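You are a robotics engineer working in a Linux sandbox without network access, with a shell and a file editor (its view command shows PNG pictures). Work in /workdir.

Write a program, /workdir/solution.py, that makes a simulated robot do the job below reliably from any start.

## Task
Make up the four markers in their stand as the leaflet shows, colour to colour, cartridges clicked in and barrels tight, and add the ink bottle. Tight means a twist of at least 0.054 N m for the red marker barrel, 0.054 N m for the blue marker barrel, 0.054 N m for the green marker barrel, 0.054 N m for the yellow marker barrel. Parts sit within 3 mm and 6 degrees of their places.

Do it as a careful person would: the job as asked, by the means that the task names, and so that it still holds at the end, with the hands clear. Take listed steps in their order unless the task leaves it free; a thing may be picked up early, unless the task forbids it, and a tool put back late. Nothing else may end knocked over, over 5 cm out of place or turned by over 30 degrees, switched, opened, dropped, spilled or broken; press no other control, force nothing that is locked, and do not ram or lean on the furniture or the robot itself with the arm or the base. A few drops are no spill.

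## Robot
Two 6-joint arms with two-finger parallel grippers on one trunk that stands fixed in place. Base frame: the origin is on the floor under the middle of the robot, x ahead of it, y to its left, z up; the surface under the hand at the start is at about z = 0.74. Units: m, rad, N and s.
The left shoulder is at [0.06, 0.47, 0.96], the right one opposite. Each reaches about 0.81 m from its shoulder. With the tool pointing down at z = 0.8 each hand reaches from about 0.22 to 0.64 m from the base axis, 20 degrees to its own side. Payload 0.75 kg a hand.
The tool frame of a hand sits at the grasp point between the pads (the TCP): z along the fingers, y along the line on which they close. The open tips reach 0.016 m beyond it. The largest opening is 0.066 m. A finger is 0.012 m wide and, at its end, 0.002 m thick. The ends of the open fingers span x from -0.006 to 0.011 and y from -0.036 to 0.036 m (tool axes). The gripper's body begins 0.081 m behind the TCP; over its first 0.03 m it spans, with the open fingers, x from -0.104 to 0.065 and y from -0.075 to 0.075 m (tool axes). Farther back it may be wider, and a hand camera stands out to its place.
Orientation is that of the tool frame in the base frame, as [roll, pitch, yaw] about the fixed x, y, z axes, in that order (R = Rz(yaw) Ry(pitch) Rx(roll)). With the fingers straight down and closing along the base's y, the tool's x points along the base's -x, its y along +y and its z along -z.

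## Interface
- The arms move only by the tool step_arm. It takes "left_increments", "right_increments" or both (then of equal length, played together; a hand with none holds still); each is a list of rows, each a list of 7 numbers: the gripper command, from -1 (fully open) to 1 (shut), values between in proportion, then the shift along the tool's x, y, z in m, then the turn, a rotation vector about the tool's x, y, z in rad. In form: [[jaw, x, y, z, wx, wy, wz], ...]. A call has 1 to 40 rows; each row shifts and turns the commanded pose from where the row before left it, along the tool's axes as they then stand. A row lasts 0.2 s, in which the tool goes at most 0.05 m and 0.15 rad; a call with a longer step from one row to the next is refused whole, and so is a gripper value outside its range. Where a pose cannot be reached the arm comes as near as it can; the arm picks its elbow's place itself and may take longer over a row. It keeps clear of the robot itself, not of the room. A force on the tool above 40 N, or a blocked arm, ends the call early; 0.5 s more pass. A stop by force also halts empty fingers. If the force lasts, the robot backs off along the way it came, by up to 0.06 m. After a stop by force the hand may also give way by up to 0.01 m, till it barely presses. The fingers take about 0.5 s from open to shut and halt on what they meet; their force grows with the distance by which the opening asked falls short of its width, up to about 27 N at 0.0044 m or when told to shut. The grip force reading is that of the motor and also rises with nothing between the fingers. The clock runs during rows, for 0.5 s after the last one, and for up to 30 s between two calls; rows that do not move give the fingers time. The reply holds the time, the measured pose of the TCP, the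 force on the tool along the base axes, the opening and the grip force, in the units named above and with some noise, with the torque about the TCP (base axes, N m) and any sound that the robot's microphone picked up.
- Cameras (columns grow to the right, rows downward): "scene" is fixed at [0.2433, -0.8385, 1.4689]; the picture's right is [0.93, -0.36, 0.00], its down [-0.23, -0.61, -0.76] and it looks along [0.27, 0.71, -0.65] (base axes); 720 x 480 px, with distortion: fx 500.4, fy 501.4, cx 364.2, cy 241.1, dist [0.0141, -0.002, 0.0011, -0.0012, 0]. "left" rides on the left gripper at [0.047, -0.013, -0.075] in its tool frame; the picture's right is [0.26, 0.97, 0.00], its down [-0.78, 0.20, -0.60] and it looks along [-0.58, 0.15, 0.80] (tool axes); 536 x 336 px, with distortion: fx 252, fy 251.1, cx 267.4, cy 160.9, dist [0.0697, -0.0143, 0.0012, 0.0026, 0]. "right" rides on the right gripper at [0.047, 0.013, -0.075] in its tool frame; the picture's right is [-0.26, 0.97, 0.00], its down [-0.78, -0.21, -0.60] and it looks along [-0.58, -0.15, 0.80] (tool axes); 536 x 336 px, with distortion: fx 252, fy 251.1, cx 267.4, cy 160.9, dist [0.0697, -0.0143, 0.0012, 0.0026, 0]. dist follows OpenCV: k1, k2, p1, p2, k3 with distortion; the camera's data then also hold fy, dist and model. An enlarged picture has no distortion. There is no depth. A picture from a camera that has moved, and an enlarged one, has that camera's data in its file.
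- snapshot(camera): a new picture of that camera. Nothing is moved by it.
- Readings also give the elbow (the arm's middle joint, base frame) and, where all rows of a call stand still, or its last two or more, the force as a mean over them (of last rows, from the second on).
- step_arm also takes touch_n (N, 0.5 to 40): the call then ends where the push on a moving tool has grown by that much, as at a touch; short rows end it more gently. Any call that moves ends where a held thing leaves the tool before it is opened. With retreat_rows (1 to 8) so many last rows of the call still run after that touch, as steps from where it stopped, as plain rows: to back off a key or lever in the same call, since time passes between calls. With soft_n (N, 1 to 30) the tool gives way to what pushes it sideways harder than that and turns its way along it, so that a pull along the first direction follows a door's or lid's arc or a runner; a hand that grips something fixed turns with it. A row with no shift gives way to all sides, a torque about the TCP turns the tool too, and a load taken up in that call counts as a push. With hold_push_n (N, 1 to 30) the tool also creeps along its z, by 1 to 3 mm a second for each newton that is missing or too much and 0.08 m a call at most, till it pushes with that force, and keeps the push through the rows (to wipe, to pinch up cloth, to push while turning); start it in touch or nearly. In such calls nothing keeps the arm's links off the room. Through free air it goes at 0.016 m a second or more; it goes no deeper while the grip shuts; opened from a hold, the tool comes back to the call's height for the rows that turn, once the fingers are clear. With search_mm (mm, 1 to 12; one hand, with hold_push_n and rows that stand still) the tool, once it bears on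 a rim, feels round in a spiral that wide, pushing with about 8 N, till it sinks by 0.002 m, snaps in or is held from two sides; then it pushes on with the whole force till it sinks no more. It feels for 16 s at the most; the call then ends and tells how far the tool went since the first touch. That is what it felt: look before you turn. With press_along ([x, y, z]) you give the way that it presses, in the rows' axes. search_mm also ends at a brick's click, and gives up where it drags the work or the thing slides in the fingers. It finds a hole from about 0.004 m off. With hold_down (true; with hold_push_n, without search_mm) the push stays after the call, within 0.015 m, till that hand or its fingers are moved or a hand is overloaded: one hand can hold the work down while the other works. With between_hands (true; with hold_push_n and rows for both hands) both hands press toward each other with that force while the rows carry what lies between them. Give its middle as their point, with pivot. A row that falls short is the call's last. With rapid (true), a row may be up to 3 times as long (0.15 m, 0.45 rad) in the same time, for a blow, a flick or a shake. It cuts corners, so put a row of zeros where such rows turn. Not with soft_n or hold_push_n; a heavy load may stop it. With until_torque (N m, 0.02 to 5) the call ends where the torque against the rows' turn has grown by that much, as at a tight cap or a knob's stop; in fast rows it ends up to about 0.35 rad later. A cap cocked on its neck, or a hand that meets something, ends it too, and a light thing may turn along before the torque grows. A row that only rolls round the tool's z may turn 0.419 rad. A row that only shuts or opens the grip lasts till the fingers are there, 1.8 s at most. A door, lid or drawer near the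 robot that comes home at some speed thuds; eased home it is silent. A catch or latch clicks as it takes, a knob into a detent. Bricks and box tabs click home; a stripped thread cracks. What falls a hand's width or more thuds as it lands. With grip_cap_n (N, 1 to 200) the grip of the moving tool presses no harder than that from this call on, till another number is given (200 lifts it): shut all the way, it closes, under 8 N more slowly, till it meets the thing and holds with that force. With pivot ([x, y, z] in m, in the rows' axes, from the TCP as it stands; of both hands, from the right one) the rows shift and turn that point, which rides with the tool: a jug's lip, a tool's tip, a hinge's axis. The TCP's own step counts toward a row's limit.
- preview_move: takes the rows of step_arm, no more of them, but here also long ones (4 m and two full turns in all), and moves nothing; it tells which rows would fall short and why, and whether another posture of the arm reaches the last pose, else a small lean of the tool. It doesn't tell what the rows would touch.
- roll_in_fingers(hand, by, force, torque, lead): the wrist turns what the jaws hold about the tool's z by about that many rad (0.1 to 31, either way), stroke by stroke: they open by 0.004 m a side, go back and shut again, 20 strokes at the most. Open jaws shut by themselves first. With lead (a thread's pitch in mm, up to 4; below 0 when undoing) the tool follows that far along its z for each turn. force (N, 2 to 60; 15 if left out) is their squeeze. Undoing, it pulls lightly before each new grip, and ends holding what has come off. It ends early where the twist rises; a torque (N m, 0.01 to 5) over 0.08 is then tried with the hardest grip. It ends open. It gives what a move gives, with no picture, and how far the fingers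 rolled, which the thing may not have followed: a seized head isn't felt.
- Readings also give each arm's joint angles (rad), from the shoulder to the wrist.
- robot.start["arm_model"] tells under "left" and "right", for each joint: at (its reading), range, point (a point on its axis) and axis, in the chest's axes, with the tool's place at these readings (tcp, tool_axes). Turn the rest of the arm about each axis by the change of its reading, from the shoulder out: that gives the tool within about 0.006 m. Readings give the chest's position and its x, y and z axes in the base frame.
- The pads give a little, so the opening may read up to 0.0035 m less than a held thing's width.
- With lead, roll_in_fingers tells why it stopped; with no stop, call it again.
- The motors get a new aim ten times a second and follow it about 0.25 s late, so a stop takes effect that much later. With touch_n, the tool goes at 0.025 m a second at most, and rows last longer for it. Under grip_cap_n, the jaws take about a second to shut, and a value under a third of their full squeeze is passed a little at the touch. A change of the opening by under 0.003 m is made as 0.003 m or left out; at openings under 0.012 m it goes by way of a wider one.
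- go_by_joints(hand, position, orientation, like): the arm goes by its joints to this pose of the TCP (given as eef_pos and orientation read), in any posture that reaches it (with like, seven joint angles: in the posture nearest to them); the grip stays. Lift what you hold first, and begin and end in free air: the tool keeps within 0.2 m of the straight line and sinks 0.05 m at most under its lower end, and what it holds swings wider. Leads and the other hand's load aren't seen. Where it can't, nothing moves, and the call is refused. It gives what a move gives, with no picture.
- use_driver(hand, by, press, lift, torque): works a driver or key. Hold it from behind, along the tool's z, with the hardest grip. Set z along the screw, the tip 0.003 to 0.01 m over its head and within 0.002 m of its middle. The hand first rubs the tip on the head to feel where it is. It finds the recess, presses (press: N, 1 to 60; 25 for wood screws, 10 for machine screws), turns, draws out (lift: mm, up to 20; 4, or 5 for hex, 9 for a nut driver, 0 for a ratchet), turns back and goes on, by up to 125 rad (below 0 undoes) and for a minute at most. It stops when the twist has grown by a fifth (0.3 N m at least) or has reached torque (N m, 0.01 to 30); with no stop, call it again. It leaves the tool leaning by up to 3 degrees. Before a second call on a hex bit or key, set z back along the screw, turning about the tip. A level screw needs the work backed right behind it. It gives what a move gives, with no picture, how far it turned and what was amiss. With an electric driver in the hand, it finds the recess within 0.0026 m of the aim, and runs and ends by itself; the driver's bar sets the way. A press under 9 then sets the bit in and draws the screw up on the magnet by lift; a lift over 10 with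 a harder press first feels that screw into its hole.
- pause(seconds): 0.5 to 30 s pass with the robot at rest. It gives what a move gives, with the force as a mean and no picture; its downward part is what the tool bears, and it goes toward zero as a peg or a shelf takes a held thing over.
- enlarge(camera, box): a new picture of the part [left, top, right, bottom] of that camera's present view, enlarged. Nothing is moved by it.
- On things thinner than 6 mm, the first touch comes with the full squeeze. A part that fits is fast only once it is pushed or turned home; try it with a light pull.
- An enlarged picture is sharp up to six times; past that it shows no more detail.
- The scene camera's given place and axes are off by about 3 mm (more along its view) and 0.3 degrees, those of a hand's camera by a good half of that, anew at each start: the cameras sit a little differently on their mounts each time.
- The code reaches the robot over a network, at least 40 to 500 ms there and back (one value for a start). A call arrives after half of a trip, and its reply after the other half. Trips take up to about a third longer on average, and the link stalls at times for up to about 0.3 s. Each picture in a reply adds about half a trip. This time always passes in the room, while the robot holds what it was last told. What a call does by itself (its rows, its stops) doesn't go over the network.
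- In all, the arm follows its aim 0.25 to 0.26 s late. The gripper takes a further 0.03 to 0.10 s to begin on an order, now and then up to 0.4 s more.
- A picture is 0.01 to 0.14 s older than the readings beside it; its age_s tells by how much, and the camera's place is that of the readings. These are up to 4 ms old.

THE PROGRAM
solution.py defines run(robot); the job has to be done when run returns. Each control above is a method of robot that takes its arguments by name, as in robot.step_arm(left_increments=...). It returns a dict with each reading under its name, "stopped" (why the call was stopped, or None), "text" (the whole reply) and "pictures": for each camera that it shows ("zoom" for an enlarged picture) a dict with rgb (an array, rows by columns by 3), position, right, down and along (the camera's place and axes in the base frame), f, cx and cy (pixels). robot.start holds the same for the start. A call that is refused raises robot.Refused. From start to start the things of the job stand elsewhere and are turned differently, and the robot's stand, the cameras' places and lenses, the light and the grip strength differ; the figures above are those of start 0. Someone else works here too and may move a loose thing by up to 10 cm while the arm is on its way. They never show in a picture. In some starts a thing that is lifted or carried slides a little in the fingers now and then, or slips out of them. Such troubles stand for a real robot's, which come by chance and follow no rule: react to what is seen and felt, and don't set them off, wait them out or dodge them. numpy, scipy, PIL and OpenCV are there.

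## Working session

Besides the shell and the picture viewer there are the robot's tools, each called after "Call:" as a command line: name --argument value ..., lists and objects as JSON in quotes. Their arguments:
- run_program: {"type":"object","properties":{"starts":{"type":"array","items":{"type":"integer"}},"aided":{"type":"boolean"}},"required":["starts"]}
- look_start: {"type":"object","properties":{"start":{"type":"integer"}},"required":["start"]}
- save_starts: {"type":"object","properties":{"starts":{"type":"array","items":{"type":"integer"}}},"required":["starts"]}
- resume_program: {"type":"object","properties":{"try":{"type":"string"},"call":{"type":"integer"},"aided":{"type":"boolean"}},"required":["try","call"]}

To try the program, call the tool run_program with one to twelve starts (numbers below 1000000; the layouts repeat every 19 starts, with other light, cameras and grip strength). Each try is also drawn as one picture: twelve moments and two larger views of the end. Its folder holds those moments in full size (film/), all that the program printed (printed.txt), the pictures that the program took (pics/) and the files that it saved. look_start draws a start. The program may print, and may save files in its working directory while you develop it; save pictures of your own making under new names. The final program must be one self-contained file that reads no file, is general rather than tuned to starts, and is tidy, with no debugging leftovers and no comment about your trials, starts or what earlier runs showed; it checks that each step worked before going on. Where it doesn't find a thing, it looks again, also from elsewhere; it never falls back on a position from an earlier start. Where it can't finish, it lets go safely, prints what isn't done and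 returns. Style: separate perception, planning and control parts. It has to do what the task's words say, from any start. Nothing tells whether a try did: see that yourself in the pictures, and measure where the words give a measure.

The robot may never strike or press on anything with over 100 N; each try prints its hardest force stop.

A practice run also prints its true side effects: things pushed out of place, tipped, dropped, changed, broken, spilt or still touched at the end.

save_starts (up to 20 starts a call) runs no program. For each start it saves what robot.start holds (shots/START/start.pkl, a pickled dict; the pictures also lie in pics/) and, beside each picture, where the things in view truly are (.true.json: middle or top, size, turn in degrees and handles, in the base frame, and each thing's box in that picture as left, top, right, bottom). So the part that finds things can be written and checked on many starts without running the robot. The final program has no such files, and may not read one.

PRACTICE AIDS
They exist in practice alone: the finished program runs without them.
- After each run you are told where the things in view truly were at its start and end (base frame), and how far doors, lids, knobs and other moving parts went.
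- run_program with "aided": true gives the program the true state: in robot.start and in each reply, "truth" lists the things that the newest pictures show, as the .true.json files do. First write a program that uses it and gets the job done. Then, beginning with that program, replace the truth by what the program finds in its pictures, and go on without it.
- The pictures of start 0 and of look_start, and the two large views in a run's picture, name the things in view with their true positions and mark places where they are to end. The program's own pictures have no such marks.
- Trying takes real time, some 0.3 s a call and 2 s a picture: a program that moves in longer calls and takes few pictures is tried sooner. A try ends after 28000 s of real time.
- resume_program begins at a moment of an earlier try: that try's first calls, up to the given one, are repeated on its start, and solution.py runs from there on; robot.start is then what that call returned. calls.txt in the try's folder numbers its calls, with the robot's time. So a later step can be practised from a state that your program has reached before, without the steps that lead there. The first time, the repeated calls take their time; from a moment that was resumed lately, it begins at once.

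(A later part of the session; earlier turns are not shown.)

```bash
cd /workdir; cat src/f_plan.py
```

```text
# ======================================================================
# Planning: the scene, and what the hand would touch in it
# ======================================================================


BODY_FRONT, BODY_TOP = 0.19, 0.855   # the robot's own trunk, with the margin that the arms keep from it
SEAT_HEIGHT = {NIB: -0.030, CARTRIDGE: 0.012, BARREL: 0.012, BOTTLE: -0.012}   # of each part's foot, over the stand's top


def frustum(z0, x0, y0, z1, x1, y1, spacing):
    """Points all over a block with a rectangle at each end; lengths in mm, the result in m."""
    counts = [int(size / spacing) + 2 for size in (np.ptp([*x0, *x1]), np.ptp([*y0, *y1]), abs(z1 - z0))]
    u, v, w = (grid.ravel() for grid in np.meshgrid(*(np.linspace(0, 1, count) for count in counts)))
    ends = [np.column_stack([x[0] + u * (x[1] - x[0]), y[0] + v * (y[1] - y[0]), np.full(len(u), z)])
            for x, y, z in ((x0, y0, z0), (x1, y1, z1))]
    return (ends[0] + w[:, None] * (ends[1] - ends[0]))[(u * (1 - u) * v * (1 - v) * w * (1 - w)) == 0] / 1000


def block(x, y, z, spacing=11):
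    return frustum(z[0], x, y, z[1], x, y, spacing)


def finger_points(fineness):
    return np.vstack([frustum(17.4, (-1.7, 8), (0, 2), 0, (-8, 11.6), (0, 9.5), 5 / fineness),
                      frustum(0, (-8, 11.6), (0, 9.5), -25, (-19, 18), (2, 21), 8 / fineness),
                      frustum(-25, (-24, 24), (3, 24), -68, (-30, 32), (6, 31), 11 / fineness)])


FINGER, FINE_FINGER = finger_points(1), finger_points(3)
HAND_BODY = np.vstack([block((-38, 35), (-81, 81), (-65, -100)), block((35, 69), (-32, 32), (-62, -92)),
                       block((-113, -60), (-28, 28), (-86, -137)), block((-60, 15), (-30, 30), (-100, -130), 15),
                       block((-40, 40), (-40, 40), (-130, -240), 20)])


def hand_points(opening, finger=FINGER):
    finger = finger + EY * opening / 2
    return np.vstack([finger, finger * [1, -1, 1], HAND_BODY])


def box_distance(points, half):
    beyond = np.abs(points) - half
    return np.linalg.norm(np.maximum(beyond, 0), axis=-1) + np.minimum(beyond.max(-1), 0)


class Part:
    """A part and its pose, which is None while the part is in a hand or its whereabouts are unknown."""

    def __init__(self, shape, colour=None, T=None):
        self.shape, self.colour, self.T = shape, colour, T
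        self.name = f"{colour} {shape.kind}" if colour else shape.kind
        self.in_stand = self.clicked = self.done = False
        self.last_seen, self.setbacks = None, 0

    def lose(self):
        self.last_seen, self.T, self.in_stand, self.done = self.middle, None, False, False

    @property
    def middle(self):
        return apply(self.T, EZ * self.shape.length / 2)

    @property
    def upright(self):
        return self.T[2, 2] > 0.8

    def distance(self, points):
        local = apply(inv(self.T), points)
        low, high, radius = self.shape.cylinders.T
        out = np.hypot(local[:, 0], local[:, 1])[:, None] - radius
        beyond = np.maximum(low - local[:, 2:], local[:, 2:] - high)
        return float(np.min(np.hypot(np.maximum(out, 0), np.maximum(beyond, 0)) + np.minimum(np.maximum(out, beyond), 0)))


class Scene:
    """What is known of the things on the table."""

    def __init__(self):
        self.stand = None
        self.parts = {(shape, colour): Part(shape, colour) for shape in (NIB, CARTRIDGE, BARREL) for colour in COLOURS}
        self.parts[BOTTLE, None] = Part(BOTTLE)
        self.collars, self.boards, self.failed_strokes = [], {}, []
        self.front, self.back = 0.3, 0.62
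        self.unseen = 0.84   # the height up to which things that haven't been found yet may stand
        self.level = 0.0   # how much higher than their nominal heights the floors appeared at the last close look

    def things(self):
        return [part for part in [*self.parts.values(), *self.collars] if part.T is not None]

    def in_work_area(self, point):
        return self.front - 0.1 < point[0] < self.back - 0.02 and abs(point[1]) < 0.9

    def on_board(self, point):
        return self.floor(point) == BOARD_TOP

    def add_collars(self, poses):
        for T in poses:
            if all(norm(T[:3, 3] - old.T[:3, 3]) > 0.018 for old in self.collars):
                self.collars.append(Part(COLLAR, None, T))

    def rest(self, part, T, close=False):
        """Take a loose part to be at a pose, set down flat if it nearly is. A close look tells the floor's level."""
        part.T, part.in_stand = T, False
        axis = EZ if part.upright else unit(T[:3, 2] * [1, 1, 0])
        under = part.shape.length / 2 if part.upright else part.shape.radius
        afloat = part.middle[2] - under - self.floor(part.middle)
        if angle_between(axis, T[:3, 2]) < 0.09 and abs(afloat) < 0.006:
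            if close:
                self.level = float(np.clip(afloat, -0.003, 0.003))
            middle = part.middle + EZ * (self.level - afloat)
            part.T = pose(turn_between(T[:3, 2], axis) @ T[:3, :3], middle - axis * part.shape.length / 2)

    def put_stand(self, T):
        """Take the stand, with all that is in it, to be at a new pose."""
        T = stand_pose(place_of(T))
        for part in self.things():
            if part.in_stand:
                part.T = T @ inv(self.stand) @ part.T
        self.stand = T

    def put_board(self, side, T):
        """Take a board, with all that is on it, to be at a new pose."""
        T = stand_pose(place_of(T)) @ shift(z=BOARD_TOP - STAND_TOP)
        if side in self.boards:
            move, back = T @ inv(self.boards[side]), inv(self.boards[side])
            for part in [*self.parts.values(), *self.collars]:
                where = part.last_seen if part.T is None else part.middle
                if where is not None and np.all(np.abs(apply(back, where)[:2]) < BOARD_HALF):
                    part.T, part.last_seen = None if part.T is None else move @ part.T, apply(move, where)
        self.boards[side] = T

    @staticmethod
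    def socket(part):
        """Where along the stand a part belongs."""
        return RECESS_X if part.shape is BOTTLE else SOCKET_X[part.colour]

    def seat(self, part):
        """A part's pose once it is in place."""
        return self.stand @ shift(self.socket(part), 0.0, SEAT_HEIGHT[part.shape])

    def misplacement(self, part, T):
        """How far a part at a pose is over its seat, beside it and aslant."""
        middle = EZ * part.shape.length / 2
        offset = apply(inv(self.seat(part)) @ T, middle) - middle
        return np.array([offset[2], norm(offset[:2]), angle_between(T[:3, 2], EZ)])

    def put_in(self, part):
        part.T, part.in_stand = self.seat(part), True

    def filled(self):
        return [part.colour or "bottle" for part in self.things() if part.in_stand]

    def floor(self, points):
        """Height of the table, or of the board or the stand on it, under points."""
        points = np.asarray(points, float)
        height = np.full(points.shape[:-1], TABLE_Z)
        tops = [(board, BOARD_HALF, BOARD_TOP) for board in self.boards.values()] + [(self.stand, STAND_HALF, STAND_TOP)]
        for T, half, top in tops:
            height[np.all(np.abs(apply(inv(T), points)[..., :2]) < half, axis=-1)] = top
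        return height

    def clearance(self, points, ignore=(), enough=0.03):
        """Least distance of points from the scene, up to `enough`; `ignore` may hold parts, "stand" and "floor"."""
        least = min(enough, np.min(self.back + 0.25 * (points[:, 2] - TABLE_Z) - points[:, 0]))
        points = points[points[:, 2] < 0.885 + enough]
        if not len(points):
            return least
        least = min(least, np.min(np.maximum(points[:, 0] - BODY_FRONT, points[:, 2] - BODY_TOP)),
                    points[:, 2].min() - self.unseen)
        if "floor" not in ignore:
            least = min(least, np.min(points[:, 2] - self.floor(points)) - self.level)
        if "stand" not in ignore:
            local = apply(inv(self.stand), points) + EZ * STAND_HEIGHT / 2
            least = min(least, box_distance(local, (*STAND_HALF, STAND_HEIGHT / 2)).min())
        for part in self.things():
            if part not in ignore:
                near = np.abs(points - part.middle).max(1) < part.shape.length / 2 + part.shape.radius + max(least, 0)
                if near.any():
                    least = min(least, part.distance(points[near]) + (0.0 if part.upright else 0.002))
        return least


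def grasp_pose(lean, height, pad=PAD):
    """A part's pose in the tool frame when pinched at a height; at a positive lean its foot is on the camera's side."""
    up = np.array([-math.sin(lean), 0.0, -math.cos(lean)])
    return pose(np.column_stack([EY, np.cross(up, EY), up]), pad - up * height)


def arm_points(kin, q, points):
    """Points over an arm's forearm and its hand."""
    elbow, wrist = kin.chain(q)[:2]
    forearm = np.linspace(elbow, wrist, 12)[:, None] + 0.035 * np.vstack([np.eye(3), -np.eye(3)])
    return np.vstack([forearm.reshape(-1, 3), apply(kin.forward(q), points)])


def route(kin, scene, start, goal, points, others, margin=0.012):
    """Joint stations that take the hand through free air, clear of the `others` points too, or None."""
    others = cKDTree(others)

    def gap(q):
        cloud = arm_points(kin, q, points)
        return min(scene.clearance(cloud), others.query(cloud, distance_upper_bound=0.06)[0].min() - 0.02)

    def free(a, b):
        count = int(np.max(np.abs(b - a) * [30, 30, 25, 8, 12, 8])) + 2
        needed = np.minimum(margin, np.minimum(gap(a) + 0.004 * np.arange(count), gap(b) + 0.004 * np.arange(count)[::-1]))
        return all(gap(a + (b - a) * k / (count - 1)) > needed[k] - 0.003 for k in range(count))

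    def lifted(q, height):
        over = kin.inverse(raised(kin.forward(q), height))
        return over if over is not None else q - np.array([0, height / 0.5, 0, 0, 0, 0])

    if free(start, goal):
        return [goal]
    for height in (0.04, 0.08, 0.13, 0.2):
        first, last = lifted(start, height), lifted(goal, height)
        if free(start, first) and free(last, goal):
            for tuck in (0.0, 0.25, 0.5):
                middle = (first + last) / 2 - np.array([0, tuck, -0.5 * tuck, 0, 0, 0])
                if free(first, middle) and free(middle, last):
                    return [first, middle, last, goal]
    return None


def merit(kin, scene, poses, points, ignore=()):
    """How good a run of tool poses is for the arm's joints and for clearance (up to 2), or None if it won't do."""
    leeway, gap = 0.25, 0.008
    joints = [kin.inverse(T, 0.04) for T in poses]
    if any(q is None for q in joints) or np.ptp(joints, axis=0).max() > 0.9:
        return None
    for T, q in zip(poses, joints):
        leeway, gap = min(leeway, kin.leeway(q)), scene.clearance(apply(T, points), ignore, gap)
        if gap < 0.0012:
            return None
    return math.sqrt(leeway / 0.25) + math.sqrt(gap / 0.008)


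class Pick:
    """A way to pinch a part: the arm, the tool's pose, the part's width there and the opening to come in with."""

    def __init__(self, merit, kin, tool, width, opening):
        self.merit, self.kin, self.tool, self.width, self.opening = merit, kin, tool, width, opening
        self.leave = None   # where the part is to be put down again, if it is only being moved


def best_pick(options):
    return max(options, key=lambda pick: pick.merit, default=None)


def best_of(ways):
    return max(ways, key=lambda way: way[0], default=None)


def try_pick(kin, scene, part, tool, width, cost=0.0, ignore=()):
    """The pick near a tool pose with the widest opening that there is room for, if there is any."""
    if tool[2, 2] > -0.5 or kin.inverse(tool, 0.04) is None:
        return None
    ignore = [part, *ignore] + (["stand"] if not part.upright and scene.floor(part.middle) == STAND_TOP else [])
    for slack in (0.016, 0.011, 0.007):
        opening = min(width + slack, FULL_OPENING)
        tips = apply(tool, [[x, side * opening / 2, TIP_Z] for side in (-1, 1) for x in TIP_X])
        lift = max(0.0, np.max(scene.floor(tips) + scene.level + 0.0025 - tips[:, 2]))
        if not part.upright and tips[:, 2].reshape(2, 2).min(1).mean() + lift > apply(tool, PAD)[2] - 0.0018:
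            continue
        T = raised(tool, lift)
        poses = [T, backed(T, 0.02), backed(T, 0.05), raised(T, GRIPS[part.shape][3])]
        value = merit(kin, scene, poses, hand_points(opening), ignore)
        if value is not None:
            return Pick(value + 40 * slack - cost, kin, T, width, opening)
    return None


def picks(kin, scene, part, lean, height, cost=0.0, skew=0.0):
    """The ways to pinch a part across its axis at a height, the fingers leaning to it by an angle.

    With a skew they come askew to a lying part, which then swivels as they shut.
    """
    low, high, radii = part.shape.cylinders.T
    width = 2 * radii[(high > height - 0.0065) & (part.upright | (low < height + 0.0065))].max()
    if not part.upright:
        level = math.atan2(-part.T[2, 0], part.T[2, 1])
        turns = [(level + flip + tilt, 3 * abs(tilt)) for flip in (0.0, math.pi) for tilt in (0.0, -0.15, 0.15, -0.3, 0.3)]
    elif part.shape is NIB:
        turns = [(turn, 0.0) for turn in np.arange(6) * math.pi / 3 + math.pi / 6]
    else:
        turns = [(turn, 0.0) for turn in np.arange(24) * math.pi / 12]
    pinch = apply(part.T, EZ * height)
    T = pose(rot(EZ * skew), pinch) @ pose(p=-pinch) @ part.T
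    width = (width + 0.014 * abs(math.sin(skew))) / math.cos(skew)
    options = (try_pick(kin, scene, part, turned(T, turn) @ inv(grasp_pose(math.radians(lean), height)), width,
                        cost + extra) for turn, extra in turns)
    return [pick for pick in options if pick]


def lengthwise_picks(kin, scene, part, cost):
    """The ways to pinch a short lying part by its two ends."""
    if part.upright or part.shape.length > FULL_OPENING - 0.01:
        return []
    options = []
    for sign, tilt in itertools.product((1, -1), (0.0, -0.3, 0.3)):
        y = sign * part.T[:3, 2]
        z = rot(y * tilt) @ unit(y * y[2] - EZ)
        tool = pose(np.column_stack([np.cross(y, z), y, z]), part.middle) @ pose(p=-PAD)
        options.append(try_pick(kin, scene, part, tool, part.shape.length, cost + abs(tilt)))
    return [pick for pick in options if pick]


def wedging_picks(kin, scene, part):
    """The ways to pinch a part that lies along a board's edge: one finger comes down on its flank and rolls it off."""
    if part.upright:
        return []
    across, width, options = unit(np.cross(part.T[:3, 2], EZ)), 2 * part.shape.radius, []
    for way, sign, tilt in itertools.product((across, -across), (1, -1), (0.0, -0.3, 0.3, -0.6, 0.6)):
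        if scene.floor(part.middle - way * (width / 2 + 0.012)) == BOARD_TOP > scene.floor(part.middle):
            pinch = apply(part.T, EZ * 0.6 * part.shape.length) + way * 0.0105
            tool = pose(pointing(heading(sign * part.T[:3, 2]), tilt), pinch) @ pose(p=-PAD)
            options.append(try_pick(kin, scene, part, tool, width, abs(tilt), ["floor"]))
    return [pick for pick in options if pick]


def placements(kin, scene, part, grasp, target, turns, lift, ignore=()):
    """The ways (merit, tool pose) to put a held part at a target, turned about its axis by any of the given angles."""
    points = hand_points(2 * part.shape.radius + 0.009)
    for turn in turns:
        tool = turned(target, turn) @ inv(grasp)
        value = merit(kin, scene, [tool, backed(tool, 0.03), raised(tool, lift)], points, [part, *ignore])
        if value is not None:
            yield value, tool


def in_sight(view, points):
    """Share of some points that a picture shows clear of its borders and of the fingers."""
    pixels = view.pixels(points)
    ahead = apply(inv(view.frame), points)[:, 2] > 0.02
    return float(np.mean(ahead & view.inside(pixels, 8) & (view.sample(pixels, view.hidden) < 0.5)))


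def facing(mount, target, azimuth, elevation, distance, spin=0.0, row=-0.22):
    """The tool pose whose camera looks down at a target, which then shows a little above the picture's middle."""
    ray = mount[:3, :3] @ unit([0.0, row, 1.0])
    sight = flat(azimuth) * math.cos(elevation) - EZ * math.sin(elevation)
    R = pointing(azimuth, 0.0, spin)
    R = turn_between(R @ ray, sight) @ R
    return pose(R, target - distance * sight - R @ mount[:3, 3])


def viewpoints(kin, mount, scene, target, distances, points, elevations=(0.8, 1.1, 1.4)):
    """Joint angles from which the hand's camera has a target in view, with the hand well clear of everything."""
    found = []
    for distance, elevation, azimuth, spin in itertools.product(
            distances, elevations, np.arange(12) * math.pi / 6, np.arange(4) * math.pi / 2):
        tool = facing(mount, target, azimuth, elevation, distance, spin)
        q = kin.inverse(tool, 0.15) if tool[2, 2] < -0.6 else None
        if q is not None and abs(q[3]) < 1.8 and abs(q[5]) < 2.6:
            cloud = apply(tool, points)
            if cloud[:, 2].min() > 0.85 and scene.clearance(cloud) > 0.025:
                found.append(q)
    return found


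def effort(a, b):
    return norm((a - b) * [2.0, 2.0, 2.0, 1.0, 1.0, 0.7])


def varied_tour(options, start, count):
    """Some of the given joint angles, as unlike each other as may be, in a handy order."""
    chosen, tour = [min(options, key=lambda q: effort(q, start))], [start]
    while len(chosen) < count:
        chosen.append(max(options, key=lambda q: min(effort(q, other) for other in chosen)))
    while chosen:
        tour.append(chosen.pop(int(np.argmin([effort(q, tour[-1]) for q in chosen]))))
    return tour[1:]


# Per kind of part: the height at which to pinch it, the leans of the fingers to it (degrees, the best first) when
# it stands and when it lies, and how far to lift it.
GRIPS = {NIB: (0.038, (30, 20, 40, 50, 10, 0), (48, 52, 44, 56, 60, 64), 0.04),
         CARTRIDGE: (0.053, (15, 20, 10, 25, 30, 0, 36, 42), (50, 54, 46, 58, 62), 0.035),
         BARREL: (0.070, (0, 10, 20, 30, 40), (50, 54, 46, 58, 62), 0.045),
         BOTTLE: (0.055, (0, 10, 20, 30, 40), (50, 54, 46, 58, 62), 0.04)}
OFFER_LEANS = (110, 120, 100, 130, 90)   # of fingers that take a lying part to hand it on, away from its top
OFFER_HEIGHT = {NIB: 0.023, CARTRIDGE: 0.030, BARREL: 0.038, BOTTLE: 0.022}
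MEETING_HEIGHT, MEETING_SLACK = 0.90, 0.012
# Heights of a part over its seat: where it hovers, where it meets the rim that it has to clear, where it is past it.
HOVER = {NIB: 0.036, CARTRIDGE: 0.022, BARREL: 0.072, BOTTLE: 0.025}
RIM = {NIB: 0.012, CARTRIDGE: 0.009, BARREL: 0.062, BOTTLE: 0.012}
PAST_RIM = {NIB: 0.003, CARTRIDGE: 0.0023, BARREL: 0.054, BOTTLE: 0.0027}
RUN_UP = 0.006   # above the hovering height, for the joints to take up their play


def best_seating(kin, scene, part, grasp):
    """The best way (merit, tool pose) to bring a part in a given grasp to its seat, or None."""
    turns = np.arange(6) * math.pi / 3 if part.shape is NIB else np.arange(24) * math.pi / 12
    short = 0.005 if part.shape is NIB else 0.0
    options = placements(kin, scene, part, grasp, raised(scene.seat(part), short), turns, HOVER[part.shape] + RUN_UP - short)
    return best_of((value, raised(tool, -short)) for value, tool in options)


def best_transfer(kin, scene, part, quick=False):
    """The best pick from which a part can go straight to its seat, or None."""
    height, standing, lying_down, _ = GRIPS[part.shape]
    leans, options = standing if part.upright else lying_down, []
    for rank, lean in enumerate(leans[:3] if quick else leans):
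        pick = best_pick(picks(kin, scene, part, lean, height, 0.06 * rank))
        seating = pick and best_seating(kin, scene, part, inv(pick.tool) @ part.T)
        if seating:
            pick.merit += seating[0] - 2
            options.append(pick)
    return best_pick(options)


def free_spots(scene, part, near):
    """Places on the boards and on the table next to them with room for a part, the nearest to a point first."""
    spots = []
    for board in scene.boards.values():
        for x, y in itertools.product(np.arange(-0.12, 0.13, 0.03), np.arange(-0.21, 0.22, 0.03)):
            spot = apply(board, [x, y, 0.0])
            around = spot + ring(8) * (part.shape.length / 2 + 0.008)
            floors = scene.floor(around)
            spot[2] = around[:, 2] = floors.max() + 0.01
            if np.ptp(floors) == 0 and floors[0] < STAND_TOP and around[:, 0].min() > scene.front + 0.01:
                if scene.clearance(np.vstack([around, spot]), [part, "floor"]) > 0.008:
                    spots.append(spot + EZ * (scene.level - 0.01))
    return sorted(spots, key=lambda spot: norm(spot - near))


def best_restaging(kin, scene, part, onward):
    """A pick that moves a part to where `onward()` finds a good way to take it, or None."""
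    height, standing, _, lift = GRIPS[part.shape]
    if part.upright:
        options = [pick for rank, lean in enumerate(standing) for pick in picks(kin, scene, part, lean, height, 0.06 * rank)]
    else:
        options = lengthwise_picks(kin, scene, part, 0.7)
        for skew in (0.0, 0.35, -0.35, 0.7, -0.7):
            for lean, share in itertools.product((90, 75, 105, 60, 120, 45, 135), (0.6, 0.75, 0.45, 0.87, 0.96)):
                cost = 0.004 * abs(lean - 90) + abs(share - 0.6)
                options += picks(kin, scene, part, lean, share * part.shape.length, cost, skew)
            if options:
                break
    pick = best_pick(options or wedging_picks(kin, scene, part))
    if pick is None:
        return None
    was, ways = part.T, []
    ground = pose(p=part.middle - EZ * (part.shape.length / 2 if part.upright else part.shape.radius))
    for rank, spot in enumerate(free_spots(scene, part, part.middle)[::2]):
        for turn in np.arange(-3, 5) * math.pi / 4:
            move = pose(rot(EZ * turn), spot) @ inv(ground)
            tool = move @ pick.tool
            down = merit(kin, scene, [tool, raised(tool, lift)], hand_points(pick.opening), [part, "floor"])
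            if down is not None:
                part.T = move @ was
                following = onward()
                part.T = was
                if following:
                    ways.append((down + following.merit - 0.03 * rank - 0.03 * abs(turn), move @ was))
        if len(ways) > 8:
            break
    if not ways:
        return None
    pick.leave = best_of(ways)[1]
    return pick


def meetings(shape, given):
    """The grasps (merit, grasp) in which a second hand can take a part by its top from a hand that holds it."""
    width = 2 * shape.radius
    other = cKDTree(apply(inv(given), hand_points(width + 0.004, FINE_FINGER)))
    points, found = np.vstack([hand_points(width), hand_points(width + MEETING_SLACK)]), []
    needed = np.where(points[:, 2] > -0.012, 0.0025, 0.012)
    turns = np.arange(6) * math.pi / 3 + math.pi / 6 if shape is NIB else np.arange(12) * math.pi / 6
    for lean, turn in itertools.product((0, 15, 30), turns):
        grasp = turned(grasp_pose(math.radians(lean), GRIPS[shape][0]), turn)
        room = min(np.min(other.query(apply(inv(grasp), points - EZ * back), distance_upper_bound=0.04)[0] / needed)
                   for back in (0.0, 0.015, 0.04))
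        if room > 1:
            found.append((0.5 * min(room, 2.5) - 0.02 * abs(lean - 15), grasp))
    return sorted(found, key=lambda way: -way[0])


def best_handover(giver, taker, scene, part, given):
    """The best way (merit, giver's tool pose, taker's grasp) to pass a held part on in the air, or None."""
    ways, side = [], np.sign(taker.shoulder[1])
    for value, grasp in meetings(part.shape, given):
        seating = best_seating(taker, scene, part, grasp)
        if seating is None:
            continue
        for x, azimuth, tilt, spin in itertools.product((0.37, 0.43), -side * np.radians([60, 90, 120]),
                                                        (0.4, 0.7, 1.0), np.arange(12) * math.pi / 6):
            taking = pose(pointing(azimuth, tilt, spin), [x, 0.0, MEETING_HEIGHT])
            giving = taking @ grasp @ inv(given)
            joints = [giver.inverse(giving, 0.15), taker.inverse(taking, 0.15)]
            if all(q is not None for q in joints) and giver.inverse(backed(giving, 0.08), 0.1) is not None:
                if taker.inverse(backed(taking, 0.08), 0.1) is not None:
                    ease = sum(min(kin.leeway(q), 0.4) - 0.1 * abs(q[3]) for kin, q in zip((giver, taker), joints))
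                    ways.append((value + seating[0] + ease, giving, grasp))
        if len(ways) > 40:
            break
    for way in sorted(ways, key=lambda way: -way[0]):
        if all(scene.clearance(apply(T, hand_points(0.03))) > 0.02 for T in (way[1], way[1] @ given @ inv(way[2]))):
            return way
    return None


def best_offer(giver, taker, scene, part, quick=False):
    """The best pick of a lying part from which the other hand can take it over and seat it, or None."""
    options = [pick for rank, lean in enumerate(OFFER_LEANS[:1] if quick else OFFER_LEANS) for sign in (1, -1)
               for pick in picks(giver, scene, part, sign * lean, OFFER_HEIGHT[part.shape], 0.08 * rank)]
    for pick in sorted(options, key=lambda pick: -pick.merit)[:4]:
        if quick or best_handover(giver, taker, scene, part, inv(pick.tool) @ part.T):
            return pick
    return None


def best_fetch(arms, scene, part, quick=False):
    """The best pick by one of the arms (left, right) from which a part gets to its seat, or None."""
    options = []
    for giver, taker in (arms, arms[::-1]):
        ways = [(best_transfer(giver, scene, part, quick), giver, 0.0 if part.upright else 1.5)]
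        if not part.upright:
            ways.append((best_offer(giver, taker, scene, part, quick), taker, 0.0))
        for pick, seater, cost in ways:
            if pick:
                pick.merit -= cost + 0.5 * (seater is arms[0])
                options.append(pick)
    return best_pick(options)


def best_move(arms, scene, parts):
    """Which of some loose parts to take next and how: on to its seat if any can be, else to a better place."""
    options = [(part, best_fetch(arms, scene, part)) for part in parts]
    if not any(pick for _, pick in options):
        options = [(part, best_restaging(kin, scene, part, lambda: best_fetch(arms, scene, part, True)))
                   for part in parts for kin in arms]
    return max(((part, pick) for part, pick in options if pick), default=(None, None),
               key=lambda option: option[1].merit - option[0].setbacks)


def best_laying(kin, scene, part, grasp):
    """The pose in which to leave a held part at a free spot so that it has the least way to fall, or None."""
    points, ways = hand_points(2 * part.shape.radius + 0.012), []
    hull = apply(grasp, part.shape.hull())
    for spot in free_spots(scene, part, kin.shoulder + 0.45 * EX)[:12]:
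        for tilt, spin in itertools.product((0.0, 0.45, 0.9), np.arange(4) * math.pi / 2):
            R = pointing(heading(spot - kin.shoulder), tilt, spin)
            middle, under = R @ hull.mean(0), min((hull @ R[2]).min(), (points @ R[2]).min() - 0.004)
            tool = pose(R, spot - [middle[0], middle[1], under])
            value = merit(kin, scene, [tool, raised(tool, 0.04)], points, [part])
            if value is not None:
                ways.append((value - 100 * (middle[2] - under), tool @ grasp))
    return best_of(ways)[1] if ways else None
```

```bash
cd /workdir; grep -nE "stroke|locate|TROUBLE|drag|force|down |front|done" runs/045_start6/log.txt | cut -c1-220; cat tools/t15.py; ls runs/045_start6 | grep -v view_
```

```text
15:  60 front 0.29200000000000015 0.7253924892607346
17:60 stroke R red [-0.175  0.001  0.   ] lean 10 to [ 0.3588 -0.042   0.3935]
18:  68 down r [-0.5, 0.9, 0.5] lag [-4, 18, 12, 2, -6, -8] w 0.0
19:  87 drag r [-1.5, -0.3, -1.8] lag [14, -18, 20, 5, 0, 8] w 0.0
20:  87 force [-1.8597 -1.0076 -4.    ] 
21:  94 locate v27 ([0.3, -6.8, -1.3, 2.3, -0.8, -2.9], 0.96, 430) (([0.364, -0.044, 0.759], 20.0, 1), array([ 0.3616, -0.0482,  0.3424]))
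22:94 stroke R recess [ 0.064 -0.093  0.   ] lean 20 to [ 0.4186 -0.0991 -0.059 ]
23:  101 down r [0.4, 0.1, -0.2] lag [3, 18, 17, -7, -10, 3] w 0.0
24:  115 drag r [-7.7, 9.6, 5.9] lag [-78, 4, 9, -40, 11, -8] w 0.0
25:  115 force [ 2.0191 -4.3886 -4.    ] 
26:  122 locate v28 ([-15.1, 10.4, 0.3, 1.4, 0.3, -0.3], 0.97, 340) (([0.407, -0.084, 0.759], -3.0, 1), array([ 0.4041, -0.0878, -0.0646]))
44:182 done green nib unit ([0.0, 0.0, -0.5], 0.0, 1) 398.3 cpu 40
63:243 done yellow nib unit ([-0.9, -0.3, 0.5], 0.0, 1) 513.3 cpu 48
82:298 done red nib unit ([-0.2, 0.5, -0.5], -1.0, 1) 615.0 cpu 55
96:336 done blue nib unit ([-0.1, 0.3, -0.5], 0.0, 1) 682.2 cpu 57
117:389 done red ink cartridge ([-1.2, 0.5, -1.0], 23.0, 1) 771.9 cpu 62
138:445 done blue ink cartridge ([-1.1, 0.2, -0.0], -30.0, 1) 870.4 cpu 67
156:503 done green ink cartridge ([-1.0, -0.1, -0.0], -1.0, 1) 966.4 cpu 70
175:559 done yellow ink cartridge ([-0.9, -0.3, 1.0], -3.0, 1) 1061.1 cpu 72
216:663 done red marker barrel ([-0.2, 0.5, -1.0], 20.0, 1) 1294.5 cpu 78
255:761 done blue marker barrel ([-0.1, 0.3, -0.0], 20.0, 1) 1515.3 cpu 83
307:887 done green marker barrel ([0.0, 0.0, -0.0], 2.0, 1) 1801.8 cpu 88
346:989 done yellow marker barrel ([0.1, -0.3, 1.0], 3.0, 1) 2051.4 cpu 91
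360:1026 done ink bottle ([-0.8, -0.5, 0.5], 19.0, 1) 2115.0 cpu 95
362:1026 stroke R side [ 0.   -0.07 -0.02] [0.07  0.161 0.   ] lean 40 to [0.4644 0.0713 0.1298]
363:  1030 down r [1.6, 1.3, -0.2] lag [1, 15, -2, 1, -5, -5] w 0.0
364:  1050 drag r [0.8, 0.7, -1.1] lag [22, 15, -6, 4, 5, 6] w 0.0
365:  1050 force [-0.6456  1.2314 -0.    ] 
366:  1057 locate v148 ([-65.1, -2.9, -0.5, 1.0, -0.9, 2.2], 0.99, 238) (([0.402, 0.064, 0.759], 10.0, 1), array([0.4002, 0.06  , 0.1685]))
367:1057 stroke L side [-0.04  0.07 -0.02] [ 0.017 -0.099  0.   ] lean 40 to [ 0.4243 -0.0284  0.3847]
368:  1063 down l [0.5, -0.0, 1.8] lag [-1, 21, -2, 10, -3, -13] w 0.0
369:  1076 drag l [-0.2, 0.1, -0.2] lag [12, 16, -19, 6, -9, 9] w 0.0
370:  1076 force [ 1.8017 -3.9103 -0.    ] 
371:  1083 locate v149 ([-33.5, 2.2, -0.0, -1.0, -1.0, -5.5], 0.78, 256) (([0.395, -0.035, 0.759], 17.0, 1), array([ 0.3925, -0.039 ,  0.2891]))
372:1083 stroke L side [-0.04  0.07 -0.02] [ 0.015 -0.02   0.   ] lean 20 to [ 0.4082 -0.0578  0.3149]
373:  1087 down l [-0.4, -0.7, 0.8] lag [-3, 22, 5, 0, -1, -2] w 0.0
374:   ! 1090 stopped in row 2 (left hand) the force on the tool passed its limit at 40 N (the readings are from after the stop); the commanded pose is now the measured one
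375:  1090 drag l [-11.1, 22.2, 0.8] lag [0, 28, 5, -3, 1, -2] w 0.0
376:  1090 force [ 0.0826 -0.1784 -0.    ] 
377:  1097 locate v150 ([-9.2, 22.5, -0.2, 0.0, -0.3, -1.7], 0.95, 336) (([0.395, -0.035, 0.759], 17.0, 1), array([ 0.3925, -0.0392,  0.2853]))
exec(open('/workdir/tools/sim.py').read().split("if __name__")[0]);exec(open('/workdir/tools/top.py').read())
rng=np.random.default_rng(int(os.environ.get('SEED',0)));ims=[]
def go(sc,arms,f,log,tr):
    for i in range(8):
        m,h=planar(sc.stand[:3,3]),heading(sc.stand[:3,0])
        if f(m,h)<=0: return
        s=next_stroke(sc,arms,f)
        if s is None: log.append(f'STUCK {f(m,h)*1000:.0f}');return
        n=norm(s.stations[1]-s.stations[0]);p=apply(inv(sc.stand),s.stations[0])
        log.append(f"{'L' if s.kin is arms[0] else 'R'}{('rec' if p[0]>0 else 'red') if s.in_hole else 'side'}{n*1000:.0f}/{math.degrees(angle_between(s.R[:,2],-EZ)):.0f}")
        sc.put_stand(stand_pose(place_of(s.stand)+rng.normal(0,1,3)*[.003+.05*n,.003+.05*n,.02+.6*n]));tr.append(sc.stand)
    log.append('MANY')
for s in map(int,sys.argv[1:] or range(19)):
    L,R,sc=layout(s);home=sc.stand;log=[];t0=time.time();tr=[]
    go(sc,(L,R),within_reach(sc,[sc.parts[BARREL,c] for c in COLOURS],[(R,.58),(L,.725)]),log,tr);work=sc.stand;log.append('||');n=len(tr)
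    for p in sc.parts.values():
        if p.shape is not BOTTLE: p.T=sc.seat(p);p.in_stand=True
    if norm((apply(home,[RECESS_X,0,0])-R.shoulder)[:2])<.66: go(sc,(L,R),near_to(home),log,tr)
    log.append('|b|');sc.put_in(sc.parts[BOTTLE,None])
    go(sc,(L,R),near_to(home),log,tr)
    print(s,*log,round(time.time()-t0,1))
    end=sc.stand;sc.put_stand(work)
    ims.append(top(sc,.15,.75,-.45,.3,400,text=str(s),stands=[(home,(0,0,0)),(end,(255,0,0))]))
mont(ims,'v/a.png',5,1)
calls.txt
film
film.png
follow.pkl
log.txt
pics
printed.txt
solution.py
state_blue_ink_cartridge.pkl
state_blue_marker_barrel.pkl
state_blue_nib_unit.pkl
state_green_ink_cartridge.pkl
state_green_marker_barrel.pkl
state_green_nib_unit.pkl
state_ink_bottle.pkl
state_red_ink_cartridge.pkl
state_red_marker_barrel.pkl
state_red_nib_unit.pkl
state_survey.pkl
state_yellow_ink_cartridge.pkl
state_yellow_marker_barrel.pkl
state_yellow_nib_unit.pkl
```

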